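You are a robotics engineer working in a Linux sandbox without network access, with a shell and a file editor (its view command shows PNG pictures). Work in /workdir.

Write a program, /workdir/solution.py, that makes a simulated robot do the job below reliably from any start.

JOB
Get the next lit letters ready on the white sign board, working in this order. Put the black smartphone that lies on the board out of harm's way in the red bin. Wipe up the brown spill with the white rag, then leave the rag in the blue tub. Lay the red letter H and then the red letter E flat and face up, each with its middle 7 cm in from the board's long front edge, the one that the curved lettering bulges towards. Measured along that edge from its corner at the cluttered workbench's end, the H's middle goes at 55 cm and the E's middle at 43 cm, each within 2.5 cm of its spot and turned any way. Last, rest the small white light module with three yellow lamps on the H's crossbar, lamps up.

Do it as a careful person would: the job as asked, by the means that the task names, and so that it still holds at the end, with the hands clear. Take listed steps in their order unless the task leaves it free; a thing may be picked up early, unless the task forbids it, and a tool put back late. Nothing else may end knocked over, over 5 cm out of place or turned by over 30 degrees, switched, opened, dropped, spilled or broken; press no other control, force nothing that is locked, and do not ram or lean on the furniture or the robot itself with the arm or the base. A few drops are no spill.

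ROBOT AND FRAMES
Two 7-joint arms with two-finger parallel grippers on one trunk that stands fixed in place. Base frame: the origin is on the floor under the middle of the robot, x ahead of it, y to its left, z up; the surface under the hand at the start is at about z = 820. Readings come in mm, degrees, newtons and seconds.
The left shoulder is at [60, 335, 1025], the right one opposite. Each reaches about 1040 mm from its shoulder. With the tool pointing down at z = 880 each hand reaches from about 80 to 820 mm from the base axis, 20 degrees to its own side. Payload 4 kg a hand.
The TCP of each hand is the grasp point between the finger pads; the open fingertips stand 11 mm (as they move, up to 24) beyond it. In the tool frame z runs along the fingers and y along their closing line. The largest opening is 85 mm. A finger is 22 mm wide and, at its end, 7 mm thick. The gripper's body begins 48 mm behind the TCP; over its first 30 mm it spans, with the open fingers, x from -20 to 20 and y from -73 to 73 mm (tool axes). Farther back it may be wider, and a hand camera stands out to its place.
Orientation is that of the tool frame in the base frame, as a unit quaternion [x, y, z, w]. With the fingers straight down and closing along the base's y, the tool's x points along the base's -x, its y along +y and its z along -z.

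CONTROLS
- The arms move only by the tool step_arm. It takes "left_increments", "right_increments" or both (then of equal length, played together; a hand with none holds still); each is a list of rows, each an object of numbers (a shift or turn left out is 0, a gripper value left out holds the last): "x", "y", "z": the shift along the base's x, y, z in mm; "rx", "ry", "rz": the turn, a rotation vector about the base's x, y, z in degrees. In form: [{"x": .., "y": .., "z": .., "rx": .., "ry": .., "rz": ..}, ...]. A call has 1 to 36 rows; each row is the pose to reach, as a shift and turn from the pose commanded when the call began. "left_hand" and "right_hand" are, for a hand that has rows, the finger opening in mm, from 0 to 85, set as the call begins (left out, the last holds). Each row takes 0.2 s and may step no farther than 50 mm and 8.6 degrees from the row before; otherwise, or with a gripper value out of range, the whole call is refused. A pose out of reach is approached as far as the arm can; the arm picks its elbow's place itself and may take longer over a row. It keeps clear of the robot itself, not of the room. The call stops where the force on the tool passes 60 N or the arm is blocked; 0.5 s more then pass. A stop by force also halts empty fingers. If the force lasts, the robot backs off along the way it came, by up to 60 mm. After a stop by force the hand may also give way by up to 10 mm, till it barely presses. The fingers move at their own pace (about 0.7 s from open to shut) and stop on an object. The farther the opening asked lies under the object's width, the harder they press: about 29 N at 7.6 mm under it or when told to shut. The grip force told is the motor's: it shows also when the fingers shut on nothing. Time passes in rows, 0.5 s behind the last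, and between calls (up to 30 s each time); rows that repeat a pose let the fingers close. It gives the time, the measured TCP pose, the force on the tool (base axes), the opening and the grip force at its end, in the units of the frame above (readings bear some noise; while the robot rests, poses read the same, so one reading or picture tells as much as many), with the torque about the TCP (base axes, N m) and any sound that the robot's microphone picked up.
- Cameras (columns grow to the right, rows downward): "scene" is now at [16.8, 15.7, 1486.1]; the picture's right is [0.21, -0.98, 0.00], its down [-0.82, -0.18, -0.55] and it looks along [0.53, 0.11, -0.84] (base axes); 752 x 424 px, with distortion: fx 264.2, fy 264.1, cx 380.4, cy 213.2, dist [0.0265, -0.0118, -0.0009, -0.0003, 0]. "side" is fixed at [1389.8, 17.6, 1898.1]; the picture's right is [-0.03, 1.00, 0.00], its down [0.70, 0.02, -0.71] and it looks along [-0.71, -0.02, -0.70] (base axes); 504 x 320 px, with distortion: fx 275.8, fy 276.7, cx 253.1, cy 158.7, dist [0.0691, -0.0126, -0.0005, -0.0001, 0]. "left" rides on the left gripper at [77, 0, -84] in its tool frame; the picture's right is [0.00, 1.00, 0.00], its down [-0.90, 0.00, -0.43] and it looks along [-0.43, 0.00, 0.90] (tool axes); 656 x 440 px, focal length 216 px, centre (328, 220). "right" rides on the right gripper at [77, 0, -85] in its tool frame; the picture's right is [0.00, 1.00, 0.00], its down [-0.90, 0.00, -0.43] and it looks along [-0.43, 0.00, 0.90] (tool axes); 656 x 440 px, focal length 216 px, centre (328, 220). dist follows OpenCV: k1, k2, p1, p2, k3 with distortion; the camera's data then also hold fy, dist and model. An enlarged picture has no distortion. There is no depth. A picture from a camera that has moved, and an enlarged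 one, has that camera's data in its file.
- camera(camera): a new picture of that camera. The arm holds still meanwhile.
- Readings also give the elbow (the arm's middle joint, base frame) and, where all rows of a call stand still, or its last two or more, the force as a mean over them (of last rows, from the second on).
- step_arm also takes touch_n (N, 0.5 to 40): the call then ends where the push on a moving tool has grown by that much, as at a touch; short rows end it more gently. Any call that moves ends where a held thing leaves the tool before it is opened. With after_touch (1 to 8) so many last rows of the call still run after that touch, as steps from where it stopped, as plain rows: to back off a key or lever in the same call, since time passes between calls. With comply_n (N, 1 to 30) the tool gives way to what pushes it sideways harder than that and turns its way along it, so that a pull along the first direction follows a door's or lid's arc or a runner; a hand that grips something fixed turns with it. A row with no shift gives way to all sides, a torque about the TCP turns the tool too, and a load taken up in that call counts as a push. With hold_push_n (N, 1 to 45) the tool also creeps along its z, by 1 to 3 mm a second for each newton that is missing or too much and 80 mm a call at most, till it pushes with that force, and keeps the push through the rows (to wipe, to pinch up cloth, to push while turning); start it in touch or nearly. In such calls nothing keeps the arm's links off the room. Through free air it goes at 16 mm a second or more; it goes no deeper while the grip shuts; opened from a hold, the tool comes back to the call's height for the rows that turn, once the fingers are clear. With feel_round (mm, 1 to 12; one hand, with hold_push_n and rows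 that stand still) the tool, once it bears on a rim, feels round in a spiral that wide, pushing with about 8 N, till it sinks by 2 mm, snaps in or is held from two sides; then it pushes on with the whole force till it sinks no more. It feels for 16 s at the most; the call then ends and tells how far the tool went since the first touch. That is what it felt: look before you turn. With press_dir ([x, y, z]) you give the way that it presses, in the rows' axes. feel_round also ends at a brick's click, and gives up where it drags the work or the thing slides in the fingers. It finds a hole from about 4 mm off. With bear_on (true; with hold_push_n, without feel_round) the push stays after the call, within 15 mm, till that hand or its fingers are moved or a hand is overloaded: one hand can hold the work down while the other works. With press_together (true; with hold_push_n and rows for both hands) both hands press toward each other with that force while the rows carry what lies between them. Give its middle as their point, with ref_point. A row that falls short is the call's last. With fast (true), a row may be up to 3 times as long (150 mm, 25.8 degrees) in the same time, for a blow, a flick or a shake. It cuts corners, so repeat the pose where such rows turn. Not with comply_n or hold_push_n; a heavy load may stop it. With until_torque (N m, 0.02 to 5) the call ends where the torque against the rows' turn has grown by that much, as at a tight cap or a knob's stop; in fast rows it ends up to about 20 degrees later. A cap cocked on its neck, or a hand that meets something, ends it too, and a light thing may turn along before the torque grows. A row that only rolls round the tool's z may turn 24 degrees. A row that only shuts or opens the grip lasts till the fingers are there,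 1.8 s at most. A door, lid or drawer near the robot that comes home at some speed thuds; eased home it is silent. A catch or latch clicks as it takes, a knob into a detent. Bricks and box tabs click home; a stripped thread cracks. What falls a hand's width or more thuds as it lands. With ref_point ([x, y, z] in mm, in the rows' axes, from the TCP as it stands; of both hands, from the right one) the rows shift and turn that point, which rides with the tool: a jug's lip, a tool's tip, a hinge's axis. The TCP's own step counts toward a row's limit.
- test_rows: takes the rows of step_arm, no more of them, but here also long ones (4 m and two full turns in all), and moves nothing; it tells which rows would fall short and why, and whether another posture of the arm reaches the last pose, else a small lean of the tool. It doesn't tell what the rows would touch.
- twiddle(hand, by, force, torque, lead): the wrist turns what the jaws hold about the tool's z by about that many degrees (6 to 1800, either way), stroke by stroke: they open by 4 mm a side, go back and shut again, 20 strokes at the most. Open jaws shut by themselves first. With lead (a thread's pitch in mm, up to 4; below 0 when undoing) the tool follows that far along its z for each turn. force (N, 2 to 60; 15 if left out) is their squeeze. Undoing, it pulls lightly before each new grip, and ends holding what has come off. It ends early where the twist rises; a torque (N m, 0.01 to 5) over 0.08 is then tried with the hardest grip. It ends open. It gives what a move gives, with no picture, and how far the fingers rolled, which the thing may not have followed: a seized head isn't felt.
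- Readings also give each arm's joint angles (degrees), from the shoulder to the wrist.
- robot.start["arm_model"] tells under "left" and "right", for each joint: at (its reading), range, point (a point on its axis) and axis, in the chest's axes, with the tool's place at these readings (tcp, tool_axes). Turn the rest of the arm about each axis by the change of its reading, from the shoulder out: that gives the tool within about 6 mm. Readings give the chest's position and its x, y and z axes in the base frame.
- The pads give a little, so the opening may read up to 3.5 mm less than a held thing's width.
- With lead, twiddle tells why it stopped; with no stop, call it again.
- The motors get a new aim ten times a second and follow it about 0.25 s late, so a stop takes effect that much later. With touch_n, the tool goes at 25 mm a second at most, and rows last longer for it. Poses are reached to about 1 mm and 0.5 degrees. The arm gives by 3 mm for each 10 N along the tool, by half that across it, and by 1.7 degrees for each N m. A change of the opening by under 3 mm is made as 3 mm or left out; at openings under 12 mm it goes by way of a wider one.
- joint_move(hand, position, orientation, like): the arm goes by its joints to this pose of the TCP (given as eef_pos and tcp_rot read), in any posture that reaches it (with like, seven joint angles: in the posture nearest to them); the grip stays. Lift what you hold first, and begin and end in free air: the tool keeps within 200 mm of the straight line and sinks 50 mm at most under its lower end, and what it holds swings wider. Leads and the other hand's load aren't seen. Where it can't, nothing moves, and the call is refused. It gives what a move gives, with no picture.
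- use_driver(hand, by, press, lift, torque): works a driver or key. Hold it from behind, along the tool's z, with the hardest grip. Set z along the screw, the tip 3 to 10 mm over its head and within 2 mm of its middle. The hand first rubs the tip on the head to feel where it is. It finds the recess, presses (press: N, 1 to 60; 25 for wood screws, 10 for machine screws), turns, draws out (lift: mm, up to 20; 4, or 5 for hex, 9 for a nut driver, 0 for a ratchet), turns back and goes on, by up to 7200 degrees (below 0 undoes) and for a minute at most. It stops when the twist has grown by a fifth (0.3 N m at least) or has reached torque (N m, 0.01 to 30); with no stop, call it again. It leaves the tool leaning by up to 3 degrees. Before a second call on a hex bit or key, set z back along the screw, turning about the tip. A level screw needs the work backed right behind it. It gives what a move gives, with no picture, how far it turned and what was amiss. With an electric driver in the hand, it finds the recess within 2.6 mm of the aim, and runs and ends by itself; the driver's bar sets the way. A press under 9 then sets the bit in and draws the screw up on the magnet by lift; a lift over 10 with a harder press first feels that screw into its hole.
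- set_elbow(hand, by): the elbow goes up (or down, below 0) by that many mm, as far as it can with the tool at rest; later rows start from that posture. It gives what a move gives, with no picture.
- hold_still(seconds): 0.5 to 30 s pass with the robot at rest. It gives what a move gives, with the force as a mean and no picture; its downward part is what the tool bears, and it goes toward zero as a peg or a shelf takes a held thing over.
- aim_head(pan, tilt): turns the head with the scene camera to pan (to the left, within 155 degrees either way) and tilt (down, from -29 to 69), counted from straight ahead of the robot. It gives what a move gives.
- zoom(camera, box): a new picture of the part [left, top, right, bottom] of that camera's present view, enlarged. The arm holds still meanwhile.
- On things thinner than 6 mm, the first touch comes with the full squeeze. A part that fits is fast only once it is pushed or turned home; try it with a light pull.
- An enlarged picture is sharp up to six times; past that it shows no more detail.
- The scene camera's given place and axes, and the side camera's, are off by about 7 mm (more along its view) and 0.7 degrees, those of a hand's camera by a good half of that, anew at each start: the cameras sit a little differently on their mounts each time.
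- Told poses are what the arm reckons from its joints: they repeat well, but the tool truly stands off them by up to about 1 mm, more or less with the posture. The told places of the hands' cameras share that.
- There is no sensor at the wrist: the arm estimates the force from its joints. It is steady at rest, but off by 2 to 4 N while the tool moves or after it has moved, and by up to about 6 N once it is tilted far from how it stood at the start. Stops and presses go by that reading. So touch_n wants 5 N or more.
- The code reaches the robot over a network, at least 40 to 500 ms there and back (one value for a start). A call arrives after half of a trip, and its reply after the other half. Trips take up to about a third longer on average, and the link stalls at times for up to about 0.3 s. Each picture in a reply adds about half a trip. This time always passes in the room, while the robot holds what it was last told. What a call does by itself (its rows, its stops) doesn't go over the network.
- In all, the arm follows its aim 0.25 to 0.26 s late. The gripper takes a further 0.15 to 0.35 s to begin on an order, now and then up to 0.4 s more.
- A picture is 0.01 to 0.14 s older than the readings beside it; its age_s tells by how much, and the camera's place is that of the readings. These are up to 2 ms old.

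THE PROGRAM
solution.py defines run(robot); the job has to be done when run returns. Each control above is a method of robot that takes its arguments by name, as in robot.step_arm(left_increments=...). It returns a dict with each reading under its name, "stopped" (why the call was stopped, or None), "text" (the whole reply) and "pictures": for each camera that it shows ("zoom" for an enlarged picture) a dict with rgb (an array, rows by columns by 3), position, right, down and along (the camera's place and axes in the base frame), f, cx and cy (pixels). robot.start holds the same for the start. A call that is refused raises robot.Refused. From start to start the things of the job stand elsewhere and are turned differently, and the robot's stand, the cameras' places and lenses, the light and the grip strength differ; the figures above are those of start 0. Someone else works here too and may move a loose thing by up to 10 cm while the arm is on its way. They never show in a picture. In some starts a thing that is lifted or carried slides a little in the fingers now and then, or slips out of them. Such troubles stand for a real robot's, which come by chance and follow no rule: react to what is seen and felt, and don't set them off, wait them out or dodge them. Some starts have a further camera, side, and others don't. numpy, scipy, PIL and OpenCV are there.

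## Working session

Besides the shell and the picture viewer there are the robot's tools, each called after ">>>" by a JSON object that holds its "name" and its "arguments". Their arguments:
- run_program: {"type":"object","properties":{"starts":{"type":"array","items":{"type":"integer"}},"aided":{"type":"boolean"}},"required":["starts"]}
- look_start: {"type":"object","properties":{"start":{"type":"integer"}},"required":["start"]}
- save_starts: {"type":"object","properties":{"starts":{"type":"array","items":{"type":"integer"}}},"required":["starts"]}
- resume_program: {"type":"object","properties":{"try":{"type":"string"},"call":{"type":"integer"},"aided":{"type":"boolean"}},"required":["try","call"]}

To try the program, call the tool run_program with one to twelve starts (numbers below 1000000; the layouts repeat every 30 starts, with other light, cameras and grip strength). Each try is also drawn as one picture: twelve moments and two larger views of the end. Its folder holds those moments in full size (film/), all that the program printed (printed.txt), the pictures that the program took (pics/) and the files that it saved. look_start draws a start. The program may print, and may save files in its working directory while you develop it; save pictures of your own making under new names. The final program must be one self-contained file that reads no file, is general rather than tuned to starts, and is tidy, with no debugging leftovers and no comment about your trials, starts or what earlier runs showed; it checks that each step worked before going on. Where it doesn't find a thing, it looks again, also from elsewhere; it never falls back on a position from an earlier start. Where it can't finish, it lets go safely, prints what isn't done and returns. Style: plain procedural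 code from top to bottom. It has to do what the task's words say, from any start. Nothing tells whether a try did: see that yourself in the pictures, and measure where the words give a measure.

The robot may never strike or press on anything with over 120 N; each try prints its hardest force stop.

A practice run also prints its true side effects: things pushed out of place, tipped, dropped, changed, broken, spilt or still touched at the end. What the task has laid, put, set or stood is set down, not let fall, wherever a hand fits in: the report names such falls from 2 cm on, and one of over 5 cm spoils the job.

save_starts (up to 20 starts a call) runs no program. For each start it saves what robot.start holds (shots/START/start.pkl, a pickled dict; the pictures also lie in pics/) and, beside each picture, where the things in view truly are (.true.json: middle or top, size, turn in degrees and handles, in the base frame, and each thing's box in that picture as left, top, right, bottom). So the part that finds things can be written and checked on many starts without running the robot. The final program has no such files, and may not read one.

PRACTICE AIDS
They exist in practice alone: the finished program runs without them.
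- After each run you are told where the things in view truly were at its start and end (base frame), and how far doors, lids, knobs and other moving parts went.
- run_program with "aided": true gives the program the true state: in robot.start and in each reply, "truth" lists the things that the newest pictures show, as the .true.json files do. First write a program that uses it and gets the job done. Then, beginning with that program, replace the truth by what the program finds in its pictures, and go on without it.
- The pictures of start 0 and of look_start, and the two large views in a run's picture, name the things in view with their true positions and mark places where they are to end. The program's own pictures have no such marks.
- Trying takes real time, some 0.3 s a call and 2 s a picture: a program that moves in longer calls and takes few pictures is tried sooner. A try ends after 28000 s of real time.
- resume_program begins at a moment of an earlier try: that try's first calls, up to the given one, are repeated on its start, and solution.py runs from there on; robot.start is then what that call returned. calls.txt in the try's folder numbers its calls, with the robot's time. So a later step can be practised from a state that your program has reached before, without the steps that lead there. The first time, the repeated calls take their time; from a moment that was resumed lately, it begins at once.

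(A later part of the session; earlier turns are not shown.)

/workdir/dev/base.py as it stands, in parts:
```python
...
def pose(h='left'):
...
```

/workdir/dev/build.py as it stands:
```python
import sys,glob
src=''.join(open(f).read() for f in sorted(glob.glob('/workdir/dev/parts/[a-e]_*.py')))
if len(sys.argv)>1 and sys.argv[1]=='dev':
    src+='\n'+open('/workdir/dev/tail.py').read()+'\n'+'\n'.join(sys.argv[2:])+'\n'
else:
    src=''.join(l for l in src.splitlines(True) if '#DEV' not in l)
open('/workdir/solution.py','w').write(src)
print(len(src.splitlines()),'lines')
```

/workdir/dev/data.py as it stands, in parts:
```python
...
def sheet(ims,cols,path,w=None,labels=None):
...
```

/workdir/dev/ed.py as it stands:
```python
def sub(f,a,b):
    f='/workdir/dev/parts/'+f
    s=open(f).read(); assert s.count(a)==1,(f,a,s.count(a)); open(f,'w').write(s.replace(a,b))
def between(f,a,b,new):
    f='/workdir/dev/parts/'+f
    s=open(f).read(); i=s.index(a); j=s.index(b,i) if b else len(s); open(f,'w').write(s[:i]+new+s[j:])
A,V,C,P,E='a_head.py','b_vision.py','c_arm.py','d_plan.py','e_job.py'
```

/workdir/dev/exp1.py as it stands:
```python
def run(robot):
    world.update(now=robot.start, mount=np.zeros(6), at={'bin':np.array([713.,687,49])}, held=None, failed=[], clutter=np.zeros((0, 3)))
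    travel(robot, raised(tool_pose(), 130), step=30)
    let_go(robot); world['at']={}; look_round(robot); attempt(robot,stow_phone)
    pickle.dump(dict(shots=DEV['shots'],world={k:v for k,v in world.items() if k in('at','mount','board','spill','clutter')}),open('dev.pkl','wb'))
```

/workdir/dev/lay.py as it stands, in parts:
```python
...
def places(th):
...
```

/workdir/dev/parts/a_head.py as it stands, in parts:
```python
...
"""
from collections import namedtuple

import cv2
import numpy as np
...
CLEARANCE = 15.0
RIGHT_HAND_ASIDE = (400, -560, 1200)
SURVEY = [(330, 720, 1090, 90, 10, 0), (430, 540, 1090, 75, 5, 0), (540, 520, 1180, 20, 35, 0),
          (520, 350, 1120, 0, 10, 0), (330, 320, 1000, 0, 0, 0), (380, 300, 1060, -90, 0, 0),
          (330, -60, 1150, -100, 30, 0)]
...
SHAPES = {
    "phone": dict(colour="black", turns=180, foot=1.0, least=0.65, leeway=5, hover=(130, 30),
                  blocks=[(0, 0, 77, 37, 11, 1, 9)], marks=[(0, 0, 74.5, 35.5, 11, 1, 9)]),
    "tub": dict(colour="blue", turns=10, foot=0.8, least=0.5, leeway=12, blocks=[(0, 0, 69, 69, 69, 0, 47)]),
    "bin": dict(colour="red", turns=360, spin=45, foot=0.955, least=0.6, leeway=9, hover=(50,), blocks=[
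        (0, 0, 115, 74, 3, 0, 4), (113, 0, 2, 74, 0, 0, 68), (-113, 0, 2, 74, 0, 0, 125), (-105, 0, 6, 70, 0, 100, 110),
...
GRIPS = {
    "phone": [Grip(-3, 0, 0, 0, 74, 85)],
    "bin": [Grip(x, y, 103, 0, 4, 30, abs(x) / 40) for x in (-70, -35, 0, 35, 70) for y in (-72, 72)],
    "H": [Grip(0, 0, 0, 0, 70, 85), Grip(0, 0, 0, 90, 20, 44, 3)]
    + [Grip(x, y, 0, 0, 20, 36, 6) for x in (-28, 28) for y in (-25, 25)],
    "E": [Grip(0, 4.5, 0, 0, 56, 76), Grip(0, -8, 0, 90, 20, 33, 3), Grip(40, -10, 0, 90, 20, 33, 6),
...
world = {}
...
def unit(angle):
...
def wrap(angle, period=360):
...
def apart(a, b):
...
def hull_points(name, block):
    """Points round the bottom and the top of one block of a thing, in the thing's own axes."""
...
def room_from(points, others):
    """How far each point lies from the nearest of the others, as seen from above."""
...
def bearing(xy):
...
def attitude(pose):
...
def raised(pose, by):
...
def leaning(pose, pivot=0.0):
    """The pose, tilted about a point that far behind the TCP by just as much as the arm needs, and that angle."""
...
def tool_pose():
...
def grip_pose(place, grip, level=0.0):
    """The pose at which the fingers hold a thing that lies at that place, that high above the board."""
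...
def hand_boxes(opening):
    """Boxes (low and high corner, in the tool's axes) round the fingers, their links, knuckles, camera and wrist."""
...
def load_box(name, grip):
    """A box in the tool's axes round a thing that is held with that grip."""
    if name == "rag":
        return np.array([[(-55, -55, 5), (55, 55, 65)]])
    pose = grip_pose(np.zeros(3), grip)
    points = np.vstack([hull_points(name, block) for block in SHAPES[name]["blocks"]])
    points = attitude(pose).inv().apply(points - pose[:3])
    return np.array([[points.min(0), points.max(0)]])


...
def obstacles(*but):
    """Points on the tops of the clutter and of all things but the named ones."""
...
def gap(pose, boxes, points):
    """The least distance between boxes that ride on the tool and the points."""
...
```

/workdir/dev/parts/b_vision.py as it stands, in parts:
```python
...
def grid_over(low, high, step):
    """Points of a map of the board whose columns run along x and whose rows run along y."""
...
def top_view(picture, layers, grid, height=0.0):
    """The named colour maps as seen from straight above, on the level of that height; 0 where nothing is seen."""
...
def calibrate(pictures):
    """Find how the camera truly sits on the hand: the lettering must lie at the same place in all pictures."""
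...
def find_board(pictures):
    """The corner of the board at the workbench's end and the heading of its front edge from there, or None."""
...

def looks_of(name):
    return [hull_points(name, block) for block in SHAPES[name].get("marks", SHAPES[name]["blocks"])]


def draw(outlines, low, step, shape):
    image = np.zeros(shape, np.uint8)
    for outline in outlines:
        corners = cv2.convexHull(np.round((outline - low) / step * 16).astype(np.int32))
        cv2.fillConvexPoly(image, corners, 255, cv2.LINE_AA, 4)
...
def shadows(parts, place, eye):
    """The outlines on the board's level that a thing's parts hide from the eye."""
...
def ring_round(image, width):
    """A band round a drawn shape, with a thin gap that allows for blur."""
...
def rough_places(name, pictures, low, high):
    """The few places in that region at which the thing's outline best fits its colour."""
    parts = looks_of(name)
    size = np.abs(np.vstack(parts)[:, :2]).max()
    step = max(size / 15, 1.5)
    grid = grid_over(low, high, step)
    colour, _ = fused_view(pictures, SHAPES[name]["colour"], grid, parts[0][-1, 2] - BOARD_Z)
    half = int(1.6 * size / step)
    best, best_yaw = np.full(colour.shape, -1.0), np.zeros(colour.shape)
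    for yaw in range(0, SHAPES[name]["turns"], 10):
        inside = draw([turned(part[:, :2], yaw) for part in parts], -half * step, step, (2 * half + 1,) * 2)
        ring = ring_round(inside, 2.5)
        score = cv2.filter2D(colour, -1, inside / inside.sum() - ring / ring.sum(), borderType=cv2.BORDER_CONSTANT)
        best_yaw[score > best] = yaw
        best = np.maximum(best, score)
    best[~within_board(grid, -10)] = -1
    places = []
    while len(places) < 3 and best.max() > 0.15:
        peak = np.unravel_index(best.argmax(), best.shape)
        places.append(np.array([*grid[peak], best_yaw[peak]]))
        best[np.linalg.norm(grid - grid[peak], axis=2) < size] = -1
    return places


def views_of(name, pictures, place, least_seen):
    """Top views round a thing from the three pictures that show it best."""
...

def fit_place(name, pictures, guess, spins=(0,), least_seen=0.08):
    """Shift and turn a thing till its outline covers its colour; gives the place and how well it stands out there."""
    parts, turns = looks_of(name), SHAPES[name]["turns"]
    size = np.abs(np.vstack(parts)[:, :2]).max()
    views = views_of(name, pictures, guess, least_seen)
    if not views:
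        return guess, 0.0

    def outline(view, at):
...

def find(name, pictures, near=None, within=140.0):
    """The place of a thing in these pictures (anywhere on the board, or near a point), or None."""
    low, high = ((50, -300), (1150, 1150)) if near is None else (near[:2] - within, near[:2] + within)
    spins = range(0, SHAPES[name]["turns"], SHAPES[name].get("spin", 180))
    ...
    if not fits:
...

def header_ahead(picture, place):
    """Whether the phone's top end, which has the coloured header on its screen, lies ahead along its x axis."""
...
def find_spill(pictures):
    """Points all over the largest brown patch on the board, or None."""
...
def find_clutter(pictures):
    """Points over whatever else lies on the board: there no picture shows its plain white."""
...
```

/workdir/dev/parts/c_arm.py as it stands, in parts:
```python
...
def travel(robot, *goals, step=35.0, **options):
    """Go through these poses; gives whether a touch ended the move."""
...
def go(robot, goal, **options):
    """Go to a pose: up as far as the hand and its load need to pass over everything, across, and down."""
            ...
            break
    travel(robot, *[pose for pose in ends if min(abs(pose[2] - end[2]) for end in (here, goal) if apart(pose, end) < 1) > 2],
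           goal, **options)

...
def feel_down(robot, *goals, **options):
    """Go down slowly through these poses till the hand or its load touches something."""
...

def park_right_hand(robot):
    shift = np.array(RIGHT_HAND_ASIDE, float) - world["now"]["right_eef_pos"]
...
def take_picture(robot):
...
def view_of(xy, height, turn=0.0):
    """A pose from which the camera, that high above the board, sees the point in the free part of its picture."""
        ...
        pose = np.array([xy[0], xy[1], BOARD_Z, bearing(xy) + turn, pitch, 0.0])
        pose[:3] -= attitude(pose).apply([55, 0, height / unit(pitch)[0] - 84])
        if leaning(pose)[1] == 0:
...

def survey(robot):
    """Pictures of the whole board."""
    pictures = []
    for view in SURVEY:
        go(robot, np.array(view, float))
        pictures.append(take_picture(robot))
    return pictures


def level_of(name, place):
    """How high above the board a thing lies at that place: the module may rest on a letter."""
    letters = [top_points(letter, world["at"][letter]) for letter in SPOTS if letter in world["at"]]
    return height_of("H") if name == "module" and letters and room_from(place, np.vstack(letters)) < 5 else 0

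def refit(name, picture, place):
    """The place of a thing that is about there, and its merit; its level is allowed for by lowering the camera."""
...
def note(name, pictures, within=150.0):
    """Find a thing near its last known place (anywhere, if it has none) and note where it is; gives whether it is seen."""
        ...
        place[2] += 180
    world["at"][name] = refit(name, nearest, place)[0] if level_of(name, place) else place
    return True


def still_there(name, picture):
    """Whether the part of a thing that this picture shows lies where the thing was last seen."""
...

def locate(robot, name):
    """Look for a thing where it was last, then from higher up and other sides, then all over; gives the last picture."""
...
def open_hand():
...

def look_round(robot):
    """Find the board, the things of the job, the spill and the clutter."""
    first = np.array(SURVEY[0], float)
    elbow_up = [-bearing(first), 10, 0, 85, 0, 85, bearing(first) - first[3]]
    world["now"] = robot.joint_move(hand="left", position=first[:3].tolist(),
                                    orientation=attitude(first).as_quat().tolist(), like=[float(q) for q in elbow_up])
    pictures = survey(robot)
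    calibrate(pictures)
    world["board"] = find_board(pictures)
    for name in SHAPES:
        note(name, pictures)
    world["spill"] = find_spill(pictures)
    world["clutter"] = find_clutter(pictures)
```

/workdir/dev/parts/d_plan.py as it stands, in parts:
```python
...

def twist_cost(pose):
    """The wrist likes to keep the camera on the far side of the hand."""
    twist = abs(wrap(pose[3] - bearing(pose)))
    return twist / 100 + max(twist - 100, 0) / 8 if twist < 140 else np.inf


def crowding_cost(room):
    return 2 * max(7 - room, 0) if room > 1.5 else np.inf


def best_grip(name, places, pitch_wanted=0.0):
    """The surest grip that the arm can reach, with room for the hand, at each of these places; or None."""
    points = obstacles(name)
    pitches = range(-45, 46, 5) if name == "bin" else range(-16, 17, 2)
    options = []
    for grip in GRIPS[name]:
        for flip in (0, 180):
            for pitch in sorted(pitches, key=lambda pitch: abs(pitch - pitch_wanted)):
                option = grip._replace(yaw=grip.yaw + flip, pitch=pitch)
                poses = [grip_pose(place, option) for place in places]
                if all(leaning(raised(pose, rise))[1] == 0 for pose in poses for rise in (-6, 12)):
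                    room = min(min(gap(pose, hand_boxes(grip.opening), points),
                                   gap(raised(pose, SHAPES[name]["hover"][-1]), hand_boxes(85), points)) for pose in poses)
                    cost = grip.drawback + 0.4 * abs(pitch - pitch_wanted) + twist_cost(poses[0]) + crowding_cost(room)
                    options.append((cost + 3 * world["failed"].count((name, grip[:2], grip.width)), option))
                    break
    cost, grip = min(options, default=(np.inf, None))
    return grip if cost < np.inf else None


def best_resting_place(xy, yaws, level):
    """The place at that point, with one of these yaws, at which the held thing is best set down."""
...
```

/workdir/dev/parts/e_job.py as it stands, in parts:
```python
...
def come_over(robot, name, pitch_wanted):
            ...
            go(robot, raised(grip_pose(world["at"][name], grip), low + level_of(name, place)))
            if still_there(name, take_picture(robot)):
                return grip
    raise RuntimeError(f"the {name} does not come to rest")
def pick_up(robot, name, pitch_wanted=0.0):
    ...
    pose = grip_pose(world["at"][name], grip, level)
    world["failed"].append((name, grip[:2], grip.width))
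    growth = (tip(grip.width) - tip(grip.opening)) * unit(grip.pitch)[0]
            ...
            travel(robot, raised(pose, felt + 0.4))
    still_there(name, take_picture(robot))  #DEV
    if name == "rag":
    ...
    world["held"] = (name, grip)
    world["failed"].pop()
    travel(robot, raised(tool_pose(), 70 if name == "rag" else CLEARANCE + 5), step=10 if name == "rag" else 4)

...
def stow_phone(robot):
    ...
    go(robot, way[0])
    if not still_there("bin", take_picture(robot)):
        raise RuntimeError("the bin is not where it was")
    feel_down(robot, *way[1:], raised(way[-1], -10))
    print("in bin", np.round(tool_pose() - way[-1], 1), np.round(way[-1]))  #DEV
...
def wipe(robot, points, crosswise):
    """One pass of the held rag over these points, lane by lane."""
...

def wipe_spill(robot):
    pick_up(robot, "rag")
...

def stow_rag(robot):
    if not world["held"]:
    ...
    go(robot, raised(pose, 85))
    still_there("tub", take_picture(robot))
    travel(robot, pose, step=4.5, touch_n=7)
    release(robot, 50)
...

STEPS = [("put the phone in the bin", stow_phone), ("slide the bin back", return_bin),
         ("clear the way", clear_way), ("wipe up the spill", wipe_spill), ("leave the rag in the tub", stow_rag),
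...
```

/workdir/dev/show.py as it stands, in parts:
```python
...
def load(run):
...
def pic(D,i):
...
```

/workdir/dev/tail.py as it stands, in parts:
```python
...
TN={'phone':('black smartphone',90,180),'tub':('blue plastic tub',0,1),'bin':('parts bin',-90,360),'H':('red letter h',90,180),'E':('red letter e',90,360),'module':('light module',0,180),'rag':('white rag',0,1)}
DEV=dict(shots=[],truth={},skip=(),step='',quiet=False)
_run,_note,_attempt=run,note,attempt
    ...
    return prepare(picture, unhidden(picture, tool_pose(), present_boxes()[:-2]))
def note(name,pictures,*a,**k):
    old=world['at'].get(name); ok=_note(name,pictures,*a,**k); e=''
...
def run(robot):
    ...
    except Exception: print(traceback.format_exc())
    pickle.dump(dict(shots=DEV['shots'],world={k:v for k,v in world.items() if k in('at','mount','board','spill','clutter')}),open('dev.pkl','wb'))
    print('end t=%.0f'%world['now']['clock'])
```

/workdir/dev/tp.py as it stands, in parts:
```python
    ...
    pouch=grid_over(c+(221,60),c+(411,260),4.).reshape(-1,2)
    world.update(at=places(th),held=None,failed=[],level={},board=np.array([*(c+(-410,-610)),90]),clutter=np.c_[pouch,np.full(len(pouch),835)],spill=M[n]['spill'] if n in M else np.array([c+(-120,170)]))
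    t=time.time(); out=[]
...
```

```bash
cd /workdir/dev; python3 - <<'EOF'
from ed import *
between(P,'def twist_cost','def best_resting_place','''def twist_cost(pose):
    """The wrist likes to keep the camera on the far side of the hand."""
    twist = abs(wrap(pose[3] - bearing(pose)))
    return twist / 100 + max(twist - 100, 0) / 8 if twist < 150 else np.inf


def best_grip(name, places, pitch_wanted=0.0):
    """The surest grip that the arm can reach, with room for the hand, at each of these places; or None."""
    points, low = obstacles(name), SHAPES[name]["hover"][-1]
    pitches = range(-45, 46, 5) if name == "bin" else range(-20, 21, 2)
    best, least = None, np.inf
    for grip in GRIPS[name]:
        for flip in (0, 180):
            for pitch in sorted(pitches, key=lambda pitch: abs(pitch - pitch_wanted)):
                option = grip._replace(yaw=grip.yaw + flip, pitch=pitch)
                poses = [grip_pose(place, option) for place in places]
                cost = grip.drawback + 0.4 * abs(pitch - pitch_wanted) + twist_cost(poses[0])
                cost += 3 * world["missed"].count((name, grip.x, grip.y, grip.width))
                if cost >= least or any(leaning(raised(pose, rise))[1] for pose in poses for rise in (-6, 12)):
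                    continue
                room = min(min(gap(pose, hand_boxes(grip.opening), points),
                               gap(raised(pose, low), hand_boxes(85), points)) for pose in poses)
                cost += 2 * max(7 - room, 0)
                if room > 1.5 and cost < least:
                    best, least = option, cost
    return best


''')
sub(C,'''    travel(robot, *[pose for pose in ends if min(abs(pose[2] - end[2]) for end in (here, goal) if apart(pose, end) < 1) > 2],
           goal, **options)''','''    rise = [raised(here, 4), ends[0]] if height > here[2] + 4 else []
    travel(robot, *rise, *ends[1:] * int(height > goal[2] + 4), goal, **options)''')
between(C,'def survey','def level_of','''def survey(robot):
    """Pictures of the whole board, each time from somewhat other places."""
    offset = (-1) ** world["surveys"] * min(world["surveys"], 2) * np.array([12, 20, 8, 15, 0, 0.0])
    world["surveys"] += 1
    pictures = []
    for view in SURVEY:
        go(robot, view + offset, **open_hand())
        pictures.append(take_picture(robot))
    return pictures


''')
between(C,'def look_round',None,'''def look_round(robot):
    """Find the board, the things of the job, the spill and the clutter; gives whether all are found."""
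    pictures = survey(robot)
    calibrated = calibrate(pictures)
    world["board"] = find_board(pictures)
    print("calibrated", calibrated, np.round(world["mount"], 1), world["board"])  #DEV
    if not calibrated or world["board"] is None:
        return False
    for name in SHAPES:
        note(name, pictures)
    world["spill"] = find_spill(pictures)
    if world["spill"] is None or len(world["at"]) < len(SHAPES):
        return False
    world["clutter"] = find_clutter(pictures)
    return True
''')
between(C,'def park_right_hand','\n\n# ----','''def get_ready(robot):
    """Put the right hand aside and bring the left one, elbow up, to the first view."""
    shift = np.array(RIGHT_HAND_ASIDE, float) - world["now"]["right_eef_pos"]
    shares = np.linspace(0, 1, int(np.linalg.norm(shift) / 45) + 2)[1:]
    world["now"] = robot.step_arm(right_increments=[dict(zip("xyz", map(float, shift * share))) for share in shares])
    view = np.array(SURVEY[0], float)
    elbow_up = np.array([-bearing(view), 10, 0, 85, 0, 85, bearing(view) - view[3]])
    world["now"] = robot.joint_move(hand="left", position=view[:3].tolist(),
                                    orientation=attitude(view).as_quat().tolist(), like=elbow_up.tolist())
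    return apart(tool_pose(), view) < 20
''')
sub(E,'''    world["failed"].append((name, grip[:2], grip.width))''','''    world["missed"].append((name, grip.x, grip.y, grip.width))''')
sub(E,'''    world["failed"].pop()
    travel(robot, raised(tool_pose(), 70 if name == "rag" else CLEARANCE + 5), step=10 if name == "rag" else 4)''','''    world["missed"].pop()''')
sub(E,'''    feel_down(robot, *way[1:], raised(way[-1], -10))''','''    travel(robot, *way[1:3], step=20)
    feel_down(robot, *way[3:], raised(way[-1], -10))''')
sub(E,'''STEPS = [("put the phone''','''STEPS = [("get the arms ready", get_ready), ("find the things", look_round), ("put the phone''')
sub(E,'''held=None, failed=[], clutter=np.zeros((0, 3)))
    park_right_hand(robot)
    look_round(robot)''','''held=None, missed=[], surveys=0, clutter=np.zeros((0, 3)))''')
EOF
sed -i "s/failed=\[\]/missed=[]/" tp.py; python3 tp.py | cut -c1-150 | sed -n '6p;11p;16p;23p'; python3 build.py dev
```

```text
5 p:w74/p0 r:w7/p0 H:w20/p0/l0 E:w56/p-2/l0 m:w15/p-10/l0 r750 lean [11. -3.] [ 1. -0.] 0.1s
10 p:w74/p0 r:w7/p0 H:w70/p-2/l0 E:w56/p0/l0 m:w44/p-8/l0 drag 225 (70, -72, 35) phone True r916 lean [ 7. -5.] [-0.  0.] 1.3s
15 p:w74/p0 r:w7/p0 H:w70/p0/l0 E:w56/p0/l0 m:w15/p0/l0 drag 165 (-70, 72, 25) phone True r910 lean [15. -1.] [ 5. -1.] 1.3s
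22 p:w74/p0 r:w7/p0 H:w70/p0/l0 E:w56/p0/l0 m:w15/p0/l0 drag 209 (-70, 72, 35) phone True r957 lean [14. -6.] [ 6. -2.] 1.7s
1105 lines
```

>>> {"name": "run_program", "arguments": {"starts": [352,334], "aided": true}}

```text
start 352: the program ran to its end; ended at 227 s after 124 calls; force stops 0; side effects: parts bin was pushed out of place; picture: runs/018_start352/film.png
truly, at the start (base frame, mm): black smartphone middle [714.0, 441.0, 825.0], turned 108.0 degrees; parts bin middle [902.0, 791.0, 883.0], turned 140.0 degrees; white rag middle [555.0, 248.0, 827.0], its own corners [[487.0, 243.0, 822.0], [508.0, 218.0, 821.0], [590.0, 191.0, 821.0], [558.0, 189.0, 827.0]], 52% lying open; blue plastic tub middle [702.0, 256.0, 843.0], turned 82.0 degrees; red letter h middle [310.0, 711.0, 825.0], turned -90.0 degrees; sign board top [640.0, 300.0, 820.0], turned -90.0 degrees; red letter e middle [272.0, 473.0, 825.0], turned -90.0 degrees; light module middle [461.0, 394.0, 822.0], turned -27.0 degrees; curled blue liner scrap middle [405.0, -19.0, 834.0], its own corners [[438.0, -92.0, 837.0], [435.0, 11.0, 829.0], [439.0, 13.0, 827.0], [438.0, -87.0, 837.0]], 66% lying open; self-adhesive light strip middle [534.0, 10.0, 829.0], its own corners [[502.0, 5.0, 821.0], [881.0, 145.0, 823.0], [881.0, 145.0, 829.0], [501.0, 0.0, 821.0]], 98% lying open; blue backing liner middle [535.0, 10.0, 829.0], its own corners [[462.0, 21.0, 826.0], [880.0, 146.0, 823.0], [880.0, 146.0, 829.0], [461.0, 17.0, 822.0]], 99% lying open
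truly, at the end (base frame, mm): black smartphone middle [715.0, 437.0, 825.0], turned 109.0 degrees; parts bin middle [718.0, 689.0, 883.0], turned 140.0 degrees; white rag middle [555.0, 248.0, 827.0], its own corners [[487.0, 243.0, 822.0], [508.0, 218.0, 821.0], [590.0, 191.0, 821.0], [558.0, 189.0, 827.0]], 52% lying open; blue plastic tub middle [702.0, 256.0, 843.0], turned 82.0 degrees; red letter h middle [310.0, 711.0, 825.0], turned -90.0 degrees; sign board top [640.0, 300.0, 820.0], turned -90.0 degrees; red letter e middle [272.0, 473.0, 825.0], turned -90.0 degrees; light module middle [461.0, 394.0, 822.0], turned -27.0 degrees; black smartphone side button middle [679.0, 464.0, 825.0], slid to -0.0 (shut 0.0, open 1.0); silver foil pouch middle [956.0, 460.0, 823.0]; light strip reel middle [909.0, 101.0, 826.0], turned -90.0 degrees
truly, parts that move: black smartphone side button slides from 0 (shut) to 1 (open) mm: -0 at the start, -0 to -0 on the way, -0 at the end
 710   0]  [0.86, 0.57] err -0.8 -1.5 0.0
  #6 E [270 472   1]  [0.93, 0.51] err -1.5 -0.9 0.6
  #6 module [460 392 152]  [0.73, 0.16] err -0.6 -1.5 -0.5
  #6 rag [553 248   0]  [0.74, 0.15] err -2.1 -0.2 0.0
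== put the phone in the bin t=32
  #7 bin [902 791 410] moved 1 [0.98] err 0.2 -0.2 -0.2
  floor covered 0.0
bin Grip(x=-70, y=72, z=103, yaw=0, width=4, opening=30, drawback=1.75, pitch=35) [793. 773. 949. 410.  35.   0.] [717. 691. 410.]
  #8 bin [717 688  50] moved 3 [0.99] err -1.0 -0.9 -0.2
  #9 phone [714 440 199] moved 2 [0.94] err 0.1 -0.8 0.9
  still phone [ 0.6  0.6 -0.3] 0.91
phone (-3, 0, 0, 180, 74, 85, 0, 0) level -0.1
  still phone [1.  0.8 0. ] 0.9
  opening 74.0
  still bin [0. 0. 0.] 0.0
Trouble: the bin is not where it was.
phone set down 0.8 [717. 441. 835.  19.  -0.   0.]
  #13 bin [717 688 410] moved 0 [0.99] err -1.3 -0.7 -0.2
  floor covered 0.0
  #14 phone [715 439 199] moved 1 [0.95] err -0.4 -0.8 0.1
  still phone [1. 0. 0.] 0.92
phone (-3, 0, 0, 180, 74, 85, 0, 0) level 0.2
  still phone [ 0.8  0.8 -0.3] 0.9
  opening 74.0
  still bin [0. 0. 0.] 0.0
Trouble: the bin is not where it was.
phone set down 4.0 [717. 440. 835.  19.  -0.   0.]
  #18 bin [716 689  50] moved 1 [0.99] err -1.7 -0.2 0.0
  floor covered 0.0
  #19 phone [714 439 199] moved 0 [0.94] err -0.6 -0.2 0.4
  still phone [1.  0.4 0. ] 0.92
phone (-3, 0, 0, 180, 74, 85, 0, 0) level 0.1
  still phone [1.2 0.4 0.5] 0.9
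  opening 74.0
  still bin [0. 0. 0.] 0.0
Trouble: the bin is not where it was.
phone set down 0.5 [717. 440. 835.  19.  -0.   0.]
  #23 bin [716 689 410] moved 0 [0.99] err -1.7 -0.3 0.0
  floor covered 0.0
  #24 phone [714 437 199] moved 1 [0.94] err -0.8 -0.6 0.4
  still phone [ 1.2  0.8 -0.3] 0.92
phone (-3, 0, 0, 180, 74, 85, 0, 0) level 0.1
  still phone [ 1.6  1.2 -0.2] 0.9
  opening 74.0
  still bin [0. 0. 0.] 0.0
Trouble: the bin is not where it was.
phone set down 3.7 [717. 438. 835.  19.  -0.   0.]
  #28 bin [716 689  50] moved 1 [0.99] err -1.5 0.2 0.2
  floor covered 0.0
  #29 phone [714 436 199] moved 1 [0.94] err -0.0 -0.5 0.4
  still phone [1.  0.4 0. ] 0.92
phone (-3, 0, 0, 180, 74, 85, 0, 0) level 0.0
  still phone [0.4 0.8 0.2] 0.9
  opening 74.0
  still bin [0. 0. 0.] 0.0
Trouble: the bin is not where it was.
phone set down 0.7 [717. 437. 835.  19.  -0.   0.]
Not done: put the phone in the bin; slide the bin back; clear the way; wipe up the spill; leave the rag in the tub; lay the H; lay the E; rest the module on the H
end t=226

start 334: the program ran to its end; ended at 265 s after 109 calls; force stops 0; side effects: none; picture: runs/018_start334/film.png
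truly, at the start (base frame, mm): black smartphone middle [697.0, 455.0, 825.0], turned -111.0 degrees; parts bin middle [511.0, 724.0, 883.0], turned -136.0 degrees; white rag middle [505.0, 298.0, 827.0], its own corners [[437.0, 293.0, 822.0], [458.0, 268.0, 821.0], [540.0, 241.0, 821.0], [508.0, 239.0, 827.0]], 52% lying open; blue plastic tub middle [656.0, 286.0, 843.0], turned -173.0 degrees; red letter h middle [267.0, 843.0, 825.0], turned -90.0 degrees; sign board top [590.0, 350.0, 820.0], turned -90.0 degrees; red letter e middle [240.0, 571.0, 825.0], turned -90.0 degrees; light module middle [391.0, 222.0, 822.0], turned -38.0 degrees; curled blue liner scrap middle [355.0, 31.0, 834.0], its own corners [[388.0, -42.0, 837.0], [385.0, 61.0, 829.0], [389.0, 63.0, 827.0], [388.0, -37.0, 837.0]], 66% lying open; blue backing liner middle [485.0, 60.0, 829.0], its own corners [[412.0, 71.0, 826.0], [830.0, 196.0, 823.0], [830.0, 196.0, 829.0], [411.0, 67.0, 822.0]], 99% lying open; self-adhesive light strip middle [484.0, 60.0, 829.0], its own corners [[452.0, 55.0, 821.0], [831.0, 195.0, 823.0], [831.0, 195.0, 829.0], [451.0, 50.0, 821.0]], 98% lying open
truly, at the end (base frame, mm): black smartphone middle [507.0, 731.0, 830.0], turned 45.0 degrees; parts bin middle [511.0, 725.0, 883.0], turned -135.0 degrees; white rag middle [657.0, 286.0, 835.0], its own corners [[597.0, 281.0, 846.0], [611.0, 266.0, 826.0], [693.0, 266.0, 824.0], [662.0, 247.0, 825.0]], 30% lying open; blue plastic tub middle [656.0, 286.0, 843.0], turned -173.0 degrees; red letter h middle [253.0, 289.0, 826.0], turned -100.0 degrees; sign board top [590.0, 350.0, 820.0], turned -90.0 degrees; red letter e middle [250.0, 170.0, 825.0], turned -130.0 degrees; light module middle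 [254.0, 291.0, 833.0], turned -100.0 degrees; curled blue liner scrap middle [355.0, 31.0, 834.0], its own corners [[388.0, -42.0, 837.0], [385.0, 61.0, 829.0], [389.0, 63.0, 827.0], [388.0, -37.0, 837.0]], 66% lying open; self-adhesive light strip middle [484.0, 60.0, 829.0], its own corners [[452.0, 55.0, 821.0], [831.0, 195.0, 823.0], [831.0, 195.0, 829.0], [451.0, 50.0, 821.0]], 98% lying open; blue backing liner middle [485.0, 60.0, 829.0], its own corners [[412.0, 71.0, 826.0], [830.0, 196.0, 823.0], [830.0, 196.0, 829.0], [411.0, 67.0, 822.0]], 99% lying open
truly, parts that move: black smartphone side button slides from 0 (shut) to 1 (open) mm: -0 at the start, -0 to -0 on the way, -0 at the end
== get the arms ready t=0
== find the things t=12
calibrated True [-2.4 -1.2  4.3 -0.1  0.  -0.1] [ 180.51605116 -260.96414702   90.02918374]
  #6 phone [698 456 340]  [0.91, 0.52] err 1.1 1.5 0.5
  #6 tub [657 287   0]  [0.96, 0.17] err 1.1 0.9 0.0
  #6 bin [512 725 494]  [0.96] err 0.9 0.6 0.4
  #6 H [269 844   0]  [0.84, 0.5] err 2.0 1.2 -0.3
  #6 E [242 572   0]  [0.87, 0.58] err 1.8 1.3 0.3
  #6 module [393 223 142]  [0.63, 0.19] err 2.3 0.8 -0.1
  #6 rag [506 300   0]  [0.64, 0.09] err 0.8 2.4 0.0
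== put the phone in the bin t=38
  #7 bin [512 725 135] moved 0 [0.98] err 0.5 1.0 0.8
  floor covered 0.0
  #8 phone [701 455 339] moved 3 [0.89, 0.45] err 3.6 0.0 0.4
  still phone [-0.4  0.   0.3] 0.89
phone (-3, 0, 0, 0, 74, 85, 0, 0) level 0.7
  still phone [0.  0.2 0.8] 0.88
  opening 74.0
  still bin [-0.6 -1.2 -0.3] 0.98
in bin [ 0.3  1.4  2.5  0.1  0.2 -0.2] [508. 729. 839. 135.  -0.   0.]
  #12 bin [512 727 135] moved 2 [0.86] err 0.8 1.5 0.0
  floor covered 0.34
== slide the bin back t=98
== clear the way t=98
== wipe up the spill t=98
  #13 rag [508 300   0] moved 2 [0.49] err 3.0 2.3 0.0
  still rag [ 0.  -1.1  0. ] 0.55
rag (0, 0, 0, 0, 7, 60, 0, 0) level 3.6
  still rag [-17.5 -10.5   0. ] 0.43
  opening 6.8
== leave the rag in the tub t=154
  #18 tub [658 287   0] moved 1 [0.99] err 2.2 1.1 0.0
  still tub [0. 0. 0.] 0.0
== lay the H t=174
  #21 H [268 844   0] moved 1 [0.84, 0.31] err 1.4 1.0 0.3
  still H [0.8 0.3 0. ] 0.91
H (0, 0, 0, 0, 70, 85, 0, -4) level 0.5
  still H [0.3 0.3 0. ] 0.92
  opening 70.0
H set down 1.8 [251. 289. 837. -10.  -4.   0.]
  #24 H [250 291 170] moved 2 [0.89, 0.35] err 2.5 0.8 0.0
== lay the E t=208
  #25 E [241 572   0] moved 1 [0.86, 0.23] err 1.2 1.1 -0.3
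  still E [0.5 0.3 0.6] 0.91
E (0, 4.5, 0, 0, 56, 76, 0, 0) level 0.3
  still E [0.5 0.5 1.2] 0.91
  opening 56.0
E set down 0.4 [253. 173. 840. -40.   0.   0.]
  #28 E [252 170 320] moved 2 [0.94, 0.48] err 2.1 0.4 0.0
== rest the module on the H t=237
  #29 module [394 222 142] moved 1 [0.79] err 2.5 -0.4 0.5
  still module [0.2 0.  0. ] 0.82
module (0, 0, 0, 180, 15, 36, 0, 0) level 0.5
  still module [ 0.5 -0.4  0. ] 0.82
  opening 14.8
module set down 1.3 [ 252.  291.  854. -100.   -0.   -2.]
  #32 module [256 292  79] moved 6 [0.82] err 2.1 1.2 -0.6
  #32 H [255 290 170] moved 5 [0.73, 0.49] err 2.4 1.1 -0.3
The job is done.
end t=264
```

```bash
cd /workdir/dev; python3 show.py 018*352:12 018*334:13,15,16,17,18,19,20,32
```

```text
(no output)
```

View /workdir/dev/m1.png

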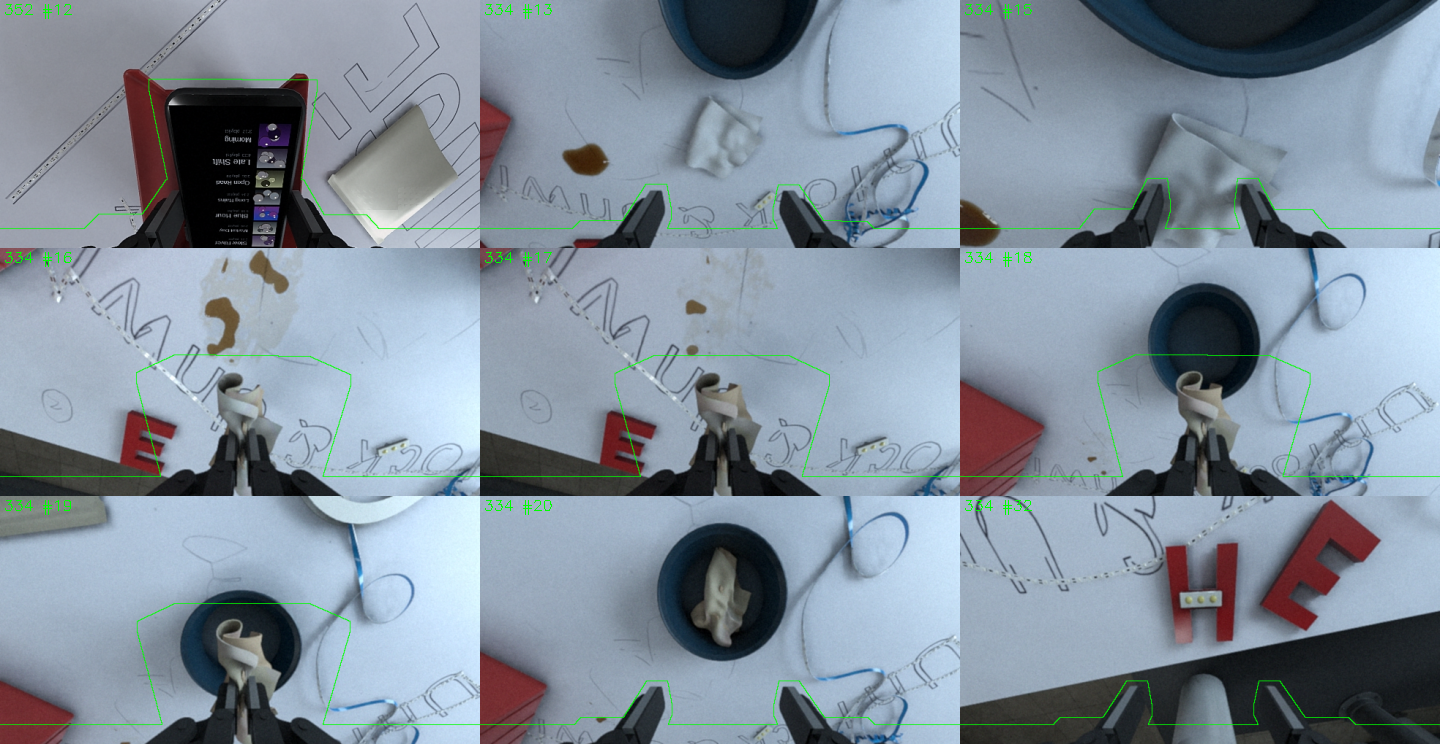

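```bash
cd /workdir/dev; python3 - <<'EOF'
from ed import *
between(V,'def fit_place','def find(','''def outline_in(view, name, place):
    return draw(shadows(looks_of(name), place, view["eye"]), view["low"], view["step"], view["valid"].shape)


def merit_at(name, views, place):
    """How much more of its colour there is within a thing's outline at that place than round it."""
    merits = []
    for view in views:
        inside = outline_in(view, name, place)
        areas = (inside, ring_round(inside, size_of(name) / 7 / view["step"]))
        shares = [(area * view["colour"]).sum() / max((area * view["valid"]).sum(), 1) for area in areas]
        merits.append(shares[0] - shares[1])
    return np.average(merits, weights=[view["weight"] for view in views]) if views else 0.0


def fit_place(name, views, guess, spins=(0,)):
    """Shift and turn a thing, from the guess on, till its outline covers its colour in the views."""
    size = size_of(name)
    moves = np.vstack([np.eye(3), -np.eye(3)]) * (1, 1, 60 / size * (SHAPES[name]["turns"] > 10))
    moves = moves[moves.any(1)]
    ends = []
    for spin in spins:
        place, stride = guess + (0, 0, spin), size / 12
        while stride > 0.15:
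            trials = [place, *(place + stride * moves)]
            covers = [sum(view["weight"] * (outline_in(view, name, at) * view["gain"]).sum() for view in views)
                      for at in trials]
            place = trials[np.argmax(covers)]
            stride /= 1 if np.argmax(covers) else 2
        ends.append((max(covers), place))
    return max(ends, key=lambda end: end[0])[1]


''')
between(V,'def find(','def header_ahead','''def find(name, pictures, near=None, within=150.0):
    """The place of a thing in these pictures (anywhere on the board, or near a point), or None."""
    low, high = np.array([50, -300]), np.array([1150, 1150])
    if near is not None:
        low, high = np.maximum(near[:2] - within, low), np.minimum(near[:2] + within, high)
    spins = range(0, SHAPES[name]["turns"], SHAPES[name].get("spin", 180))
    best, most = None, SHAPES[name]["least"]
    world["merits"] = []  #DEV
    for place in rough_places(name, pictures, low, high):
        for _ in range(2):
            views = views_of(name, pictures, place, 0.5)
            place = fit_place(name, views, place, spins)
        merit = merit_at(name, views, place)
        world["merits"] = sorted(world["merits"] + [round(float(merit), 2)])[::-1]  #DEV
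        if merit > most:
            best, most = place, merit
    return best


''')
sub(V,'''def looks_of(name):
    return [hull_points(name, block) for block in SHAPES[name].get("marks", SHAPES[name]["blocks"])]
''','''@cache
def looks_of(name):
    return [hull_points(name, block) for block in SHAPES[name].get("marks", SHAPES[name]["blocks"])]


def size_of(name):
    return np.abs(np.vstack(looks_of(name))[:, :2]).max()
''')
s=open('parts/'+V).read().replace('''    parts = looks_of(name)
    size = np.abs(np.vstack(parts)[:, :2]).max()
''','''    parts, size = looks_of(name), size_of(name)
'''); open('parts/'+V,'w').write(s)
sub(A,'from collections import namedtuple\n','from collections import namedtuple\nfrom functools import cache\n')
between(C,'def refit','def note','''def lowered(picture, level):
    """The picture as if the board lay that much higher."""
    return dict(picture, position=picture["position"] - np.array([0, 0, level]))


''')
sub(C,'''    world["at"][name] = refit(name, nearest, place)[0] if level_of(name, place) else place
''','''    if level_of(name, place):
        place = fit_place(name, views_of(name, [lowered(nearest, level_of(name, place))], place, 0.5), place)
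    world["at"][name] = place
''')
between(C,'def still_there','def locate','''def has_moved(name, picture):
    """Whether this picture, which may show only a part of a thing, tells that it is not where it was last seen."""
    known = world["at"][name]
    views = views_of(name, [lowered(picture, level_of(name, known))], known, 0.08)
    place = fit_place(name, views, known)
    before, after = merit_at(name, views, known), merit_at(name, views, place)
    print("  moved?", name, np.round(place - known, 1), round(before, 2), round(after, 2))  #DEV
    shifted = apart(place, known) > SHAPES[name]["leeway"] and after > before + 0.08
    return bool(views) and (shifted or after < 0.7 * SHAPES[name]["least"])


''')
sub(C,'pose[:3] -= attitude(pose).apply([55, 0, height / unit(pitch)[0] - 84])','pose[:3] -= attitude(pose).apply([77 + height / 9 if world["held"] else 55, 0, height / unit(pitch)[0] - 84])')
sub(E,'if still_there(name, take_picture(robot)):\n                return grip','if not has_moved(name, take_picture(robot)):\n                return grip')
sub(E,'still_there(name, take_picture(robot))  #DEV','has_moved(name, take_picture(robot))  #DEV')
sub(E,'if not still_there("bin", take_picture(robot)):','if has_moved("bin", take_picture(robot)):')
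sub(E,'''    still_there("tub", take_picture(robot))\n''','')
sub(A,'[[(-55, -55, 5), (55, 55, 65)]]','[[(-50, -50, 10), (50, 50, 65)]]')
between(E,'def wipe_spill','def stow_rag','''def stains(robot):
    """Look at the board round the spill: a map of its brownish tint, with 0 where nothing is seen, and its grid."""
    middle = world["spill"].mean(0)
    go(robot, view_of(middle, 330))
    grid = grid_over(middle - 110, middle + 110, 2.0)
    picture = take_picture(robot)
    tint, brown = top_view(picture, ("tint", "brown"), grid)
    return np.maximum(tint, 0.12 * brown), grid


def wipe_spill(robot):
    if not world["held"]:
        pick_up(robot, "rag")
    before, grid = stains(robot)
    before[room_from(grid, world["spill"]) < 12] = 0
    before = cv2.dilate(np.maximum(before, 0), np.ones((3, 3)))
    points = world["spill"]
    for count in range(7):
        wipe(robot, points, count % 2)
        left = cv2.blur(stains(robot)[0], (3, 3)) - before
        points = grid[cv2.morphologyEx((left > 0.02).astype(np.uint8), cv2.MORPH_OPEN, np.ones((2, 2))) > 0]
        print("  left", [4 * int((left > t).sum()) for t in (0.01, 0.02, 0.03, 0.06)], len(points) * 4, world["now"]["clock"])  #DEV
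        if len(points) < 10:
            return True
    return False


''')
s=open('tail.py').read()
s=s.replace("DEV=dict(","import builtins\nLOG=[]\ndef print(*a): LOG.append(' '.join(map(str,a))); (a and str(a[0]).startswith(('Trouble','Not','The job','Trace'))) and builtins.print(*a)\nDEV=dict(")
s=s.replace("""    pickle.dump(dict(shots=DEV['shots'],world={k:v for k,v in world.items() if k in('at','mount','board','spill','clutter')}),open('dev.pkl','wb'))
    print('end t=%.0f'%world['now']['clock'])""","""    finish()
def finish():
    pickle.dump(dict(shots=DEV['shots'],world={k:v for k,v in world.items() if k in('at','mount','board','spill','clutter')}),open('dev.pkl','wb'))
    print('end t=%.0f'%world['now']['clock']); open('log.txt','w').write('\\n'.join(LOG)+'\\n'); LOG.clear()""")
open('tail.py','w').write(s)
EOF
cat > mkresume.py <<'EOF'
import sys,pickle,glob,numpy as np
# mkresume.py run shot body : a dev program that restores the world as it was at that picture
D=pickle.load(open(glob.glob('/workdir/runs/'+sys.argv[1]+'/dev.pkl')[0],'rb')); w=D['world']; at=D['shots'][int(sys.argv[2])]['at']
r=lambda a:'np.array(%s)'%np.round(a,2).tolist()
print("def run(robot):\n    world.update(now=robot.start,mount=%s,board=%s,spill=%s,clutter=%s,held=None,missed=[],surveys=1,at={%s})"%(r(w['mount']),r(w['board']),r(w['spill']),r(w['clutter'][::7]),','.join('%r:%s'%(k,r(v)) for k,v in at.items())))
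print("    try:\n"+'\n'.join('        '+l for l in sys.argv[3].split('\n'))+"\n    except Exception: print(traceback.format_exc())\n    finish()")
EOF
grep -n camera ../runs/018_start334/calls.txt | sed -n 15,18p; sed -n 46,56p ../runs/018_start334/calls.txt
```

```text
39:39 107.0 s camera
42:42 113.1 s camera
49:49 136.8 s camera
55:55 154.4 s camera
46 131.7 s step_arm
47 133.9 s step_arm
48 136.3 s step_arm
49 136.8 s camera
50 138.6 s step_arm
51 142.8 s step_arm
52 149.3 s step_arm
53 151.4 s step_arm
54 153.9 s step_arm
55 154.4 s camera
56 158.9 s step_arm
```

```bash
cd /workdir/dev; python3 build.py dev "$(python3 mkresume.py 018*334 15 'world["held"]=("rag",GRIPS["rag"][0]); print(world["now"]["left_opening"]); wipe_spill(robot)')"
```

```text
1141 lines
```

>>> {"name": "resume_program", "arguments": {"try": "018_start334", "call": 43}}

```text
start 334: the program ran to its end; ended at 215 s after 28 calls; force stops 0; side effects: rag is still touched; picture: runs/019_start334/film.png
truly, at the start (base frame, mm): black smartphone middle [697.0, 455.0, 825.0], turned -111.0 degrees; parts bin middle [511.0, 724.0, 883.0], turned -136.0 degrees; white rag middle [505.0, 298.0, 827.0], its own corners [[437.0, 293.0, 822.0], [458.0, 268.0, 821.0], [540.0, 241.0, 821.0], [508.0, 239.0, 827.0]], 52% lying open; blue plastic tub middle [656.0, 286.0, 843.0], turned -173.0 degrees; red letter h middle [267.0, 843.0, 825.0], turned -90.0 degrees; sign board top [590.0, 350.0, 820.0], turned -90.0 degrees; red letter e middle [240.0, 571.0, 825.0], turned -90.0 degrees; light module middle [391.0, 222.0, 822.0], turned -38.0 degrees; curled blue liner scrap middle [355.0, 31.0, 834.0], its own corners [[388.0, -42.0, 837.0], [385.0, 61.0, 829.0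], [389.0, 63.0, 827.0], [388.0, -37.0, 837.0]], 66% lying open; blue backing liner middle [485.0, 60.0, 829.0], its own corners [[412.0, 71.0, 826.0], [830.0, 196.0, 823.0], [830.0, 196.0, 829.0], [411.0, 67.0, 822.0]], 99% lying open; self-adhesive light strip middle [484.0, 60.0, 829.0], its own corners [[452.0, 55.0, 821.0], [831.0, 195.0, 823.0], [831.0, 195.0, 829.0], [451.0, 50.0, 821.0]], 98% lying open
truly, at the end (base frame, mm): black smartphone middle [508.0, 732.0, 830.0], turned 47.0 degrees; parts bin middle [512.0, 726.0, 883.0], turned -133.0 degrees; white rag middle [372.0, 470.0, 1043.0], its own corners [[320.0, 440.0, 1056.0], [358.0, 433.0, 1046.0], [408.0, 469.0, 1015.0], [389.0, 443.0, 1033.0]], 23% lying open; blue plastic tub middle [656.0, 286.0, 843.0], turned -173.0 degrees; red letter h middle [267.0, 843.0, 825.0], turned -90.0 degrees; sign board top [590.0, 350.0, 820.0], turned -90.0 degrees; red letter e middle [240.0, 571.0, 825.0], turned -90.0 degrees; light module middle [391.0, 222.0, 822.0], turned -38.0 degrees
```

```bash
cd /workdir/dev; cat ../runs/019*/log.txt; cat > res.py <<'EOF'
from show import *
ims=[]
for a in sys.argv[1:]:
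    run,idx=a.split(':'); D=load(run); mid=D['world']['spill'].mean(0); g=grid_over(mid-110,mid+110,1.2)
    I=[int(i) for i in idx.split(',')] if idx else [i for i,p in enumerate(D['shots']) if p['held']=='rag' and 'tub' not in p['tag']]
    a,b=[],[]
    for i in (I+[None]*8)[:8]:
        if i is None: a.append(np.zeros((*g.shape[:2],3))); b.append(a[-1]); continue
        q=pic(D,i); a.append(np.dstack([top_view(dict(q,c=q['rgb'][...,k].astype(np.float32)),('c',),g)[0] for k in range(3)]))
        t,br=top_view(q,('tint','brown'),g); b.append(cv2.applyColorMap(np.clip(np.maximum(t,.12*br)*4000+40,0,255).astype(np.uint8),cv2.COLORMAP_INFERNO)[...,::-1])
    ims+=a+b
sheet(ims,8,'m1.png')
EOF
python3 res.py '019*:'
```

```text
6.8
  left [8384, 7508, 6484, 2240] 7500 141.4
  left [3628, 1148, 308, 120] 1108 169.3
  left [836, 284, 76, 0] 268 194.8
  left [16, 0, 0, 0] 0 214.2
end t=214
```

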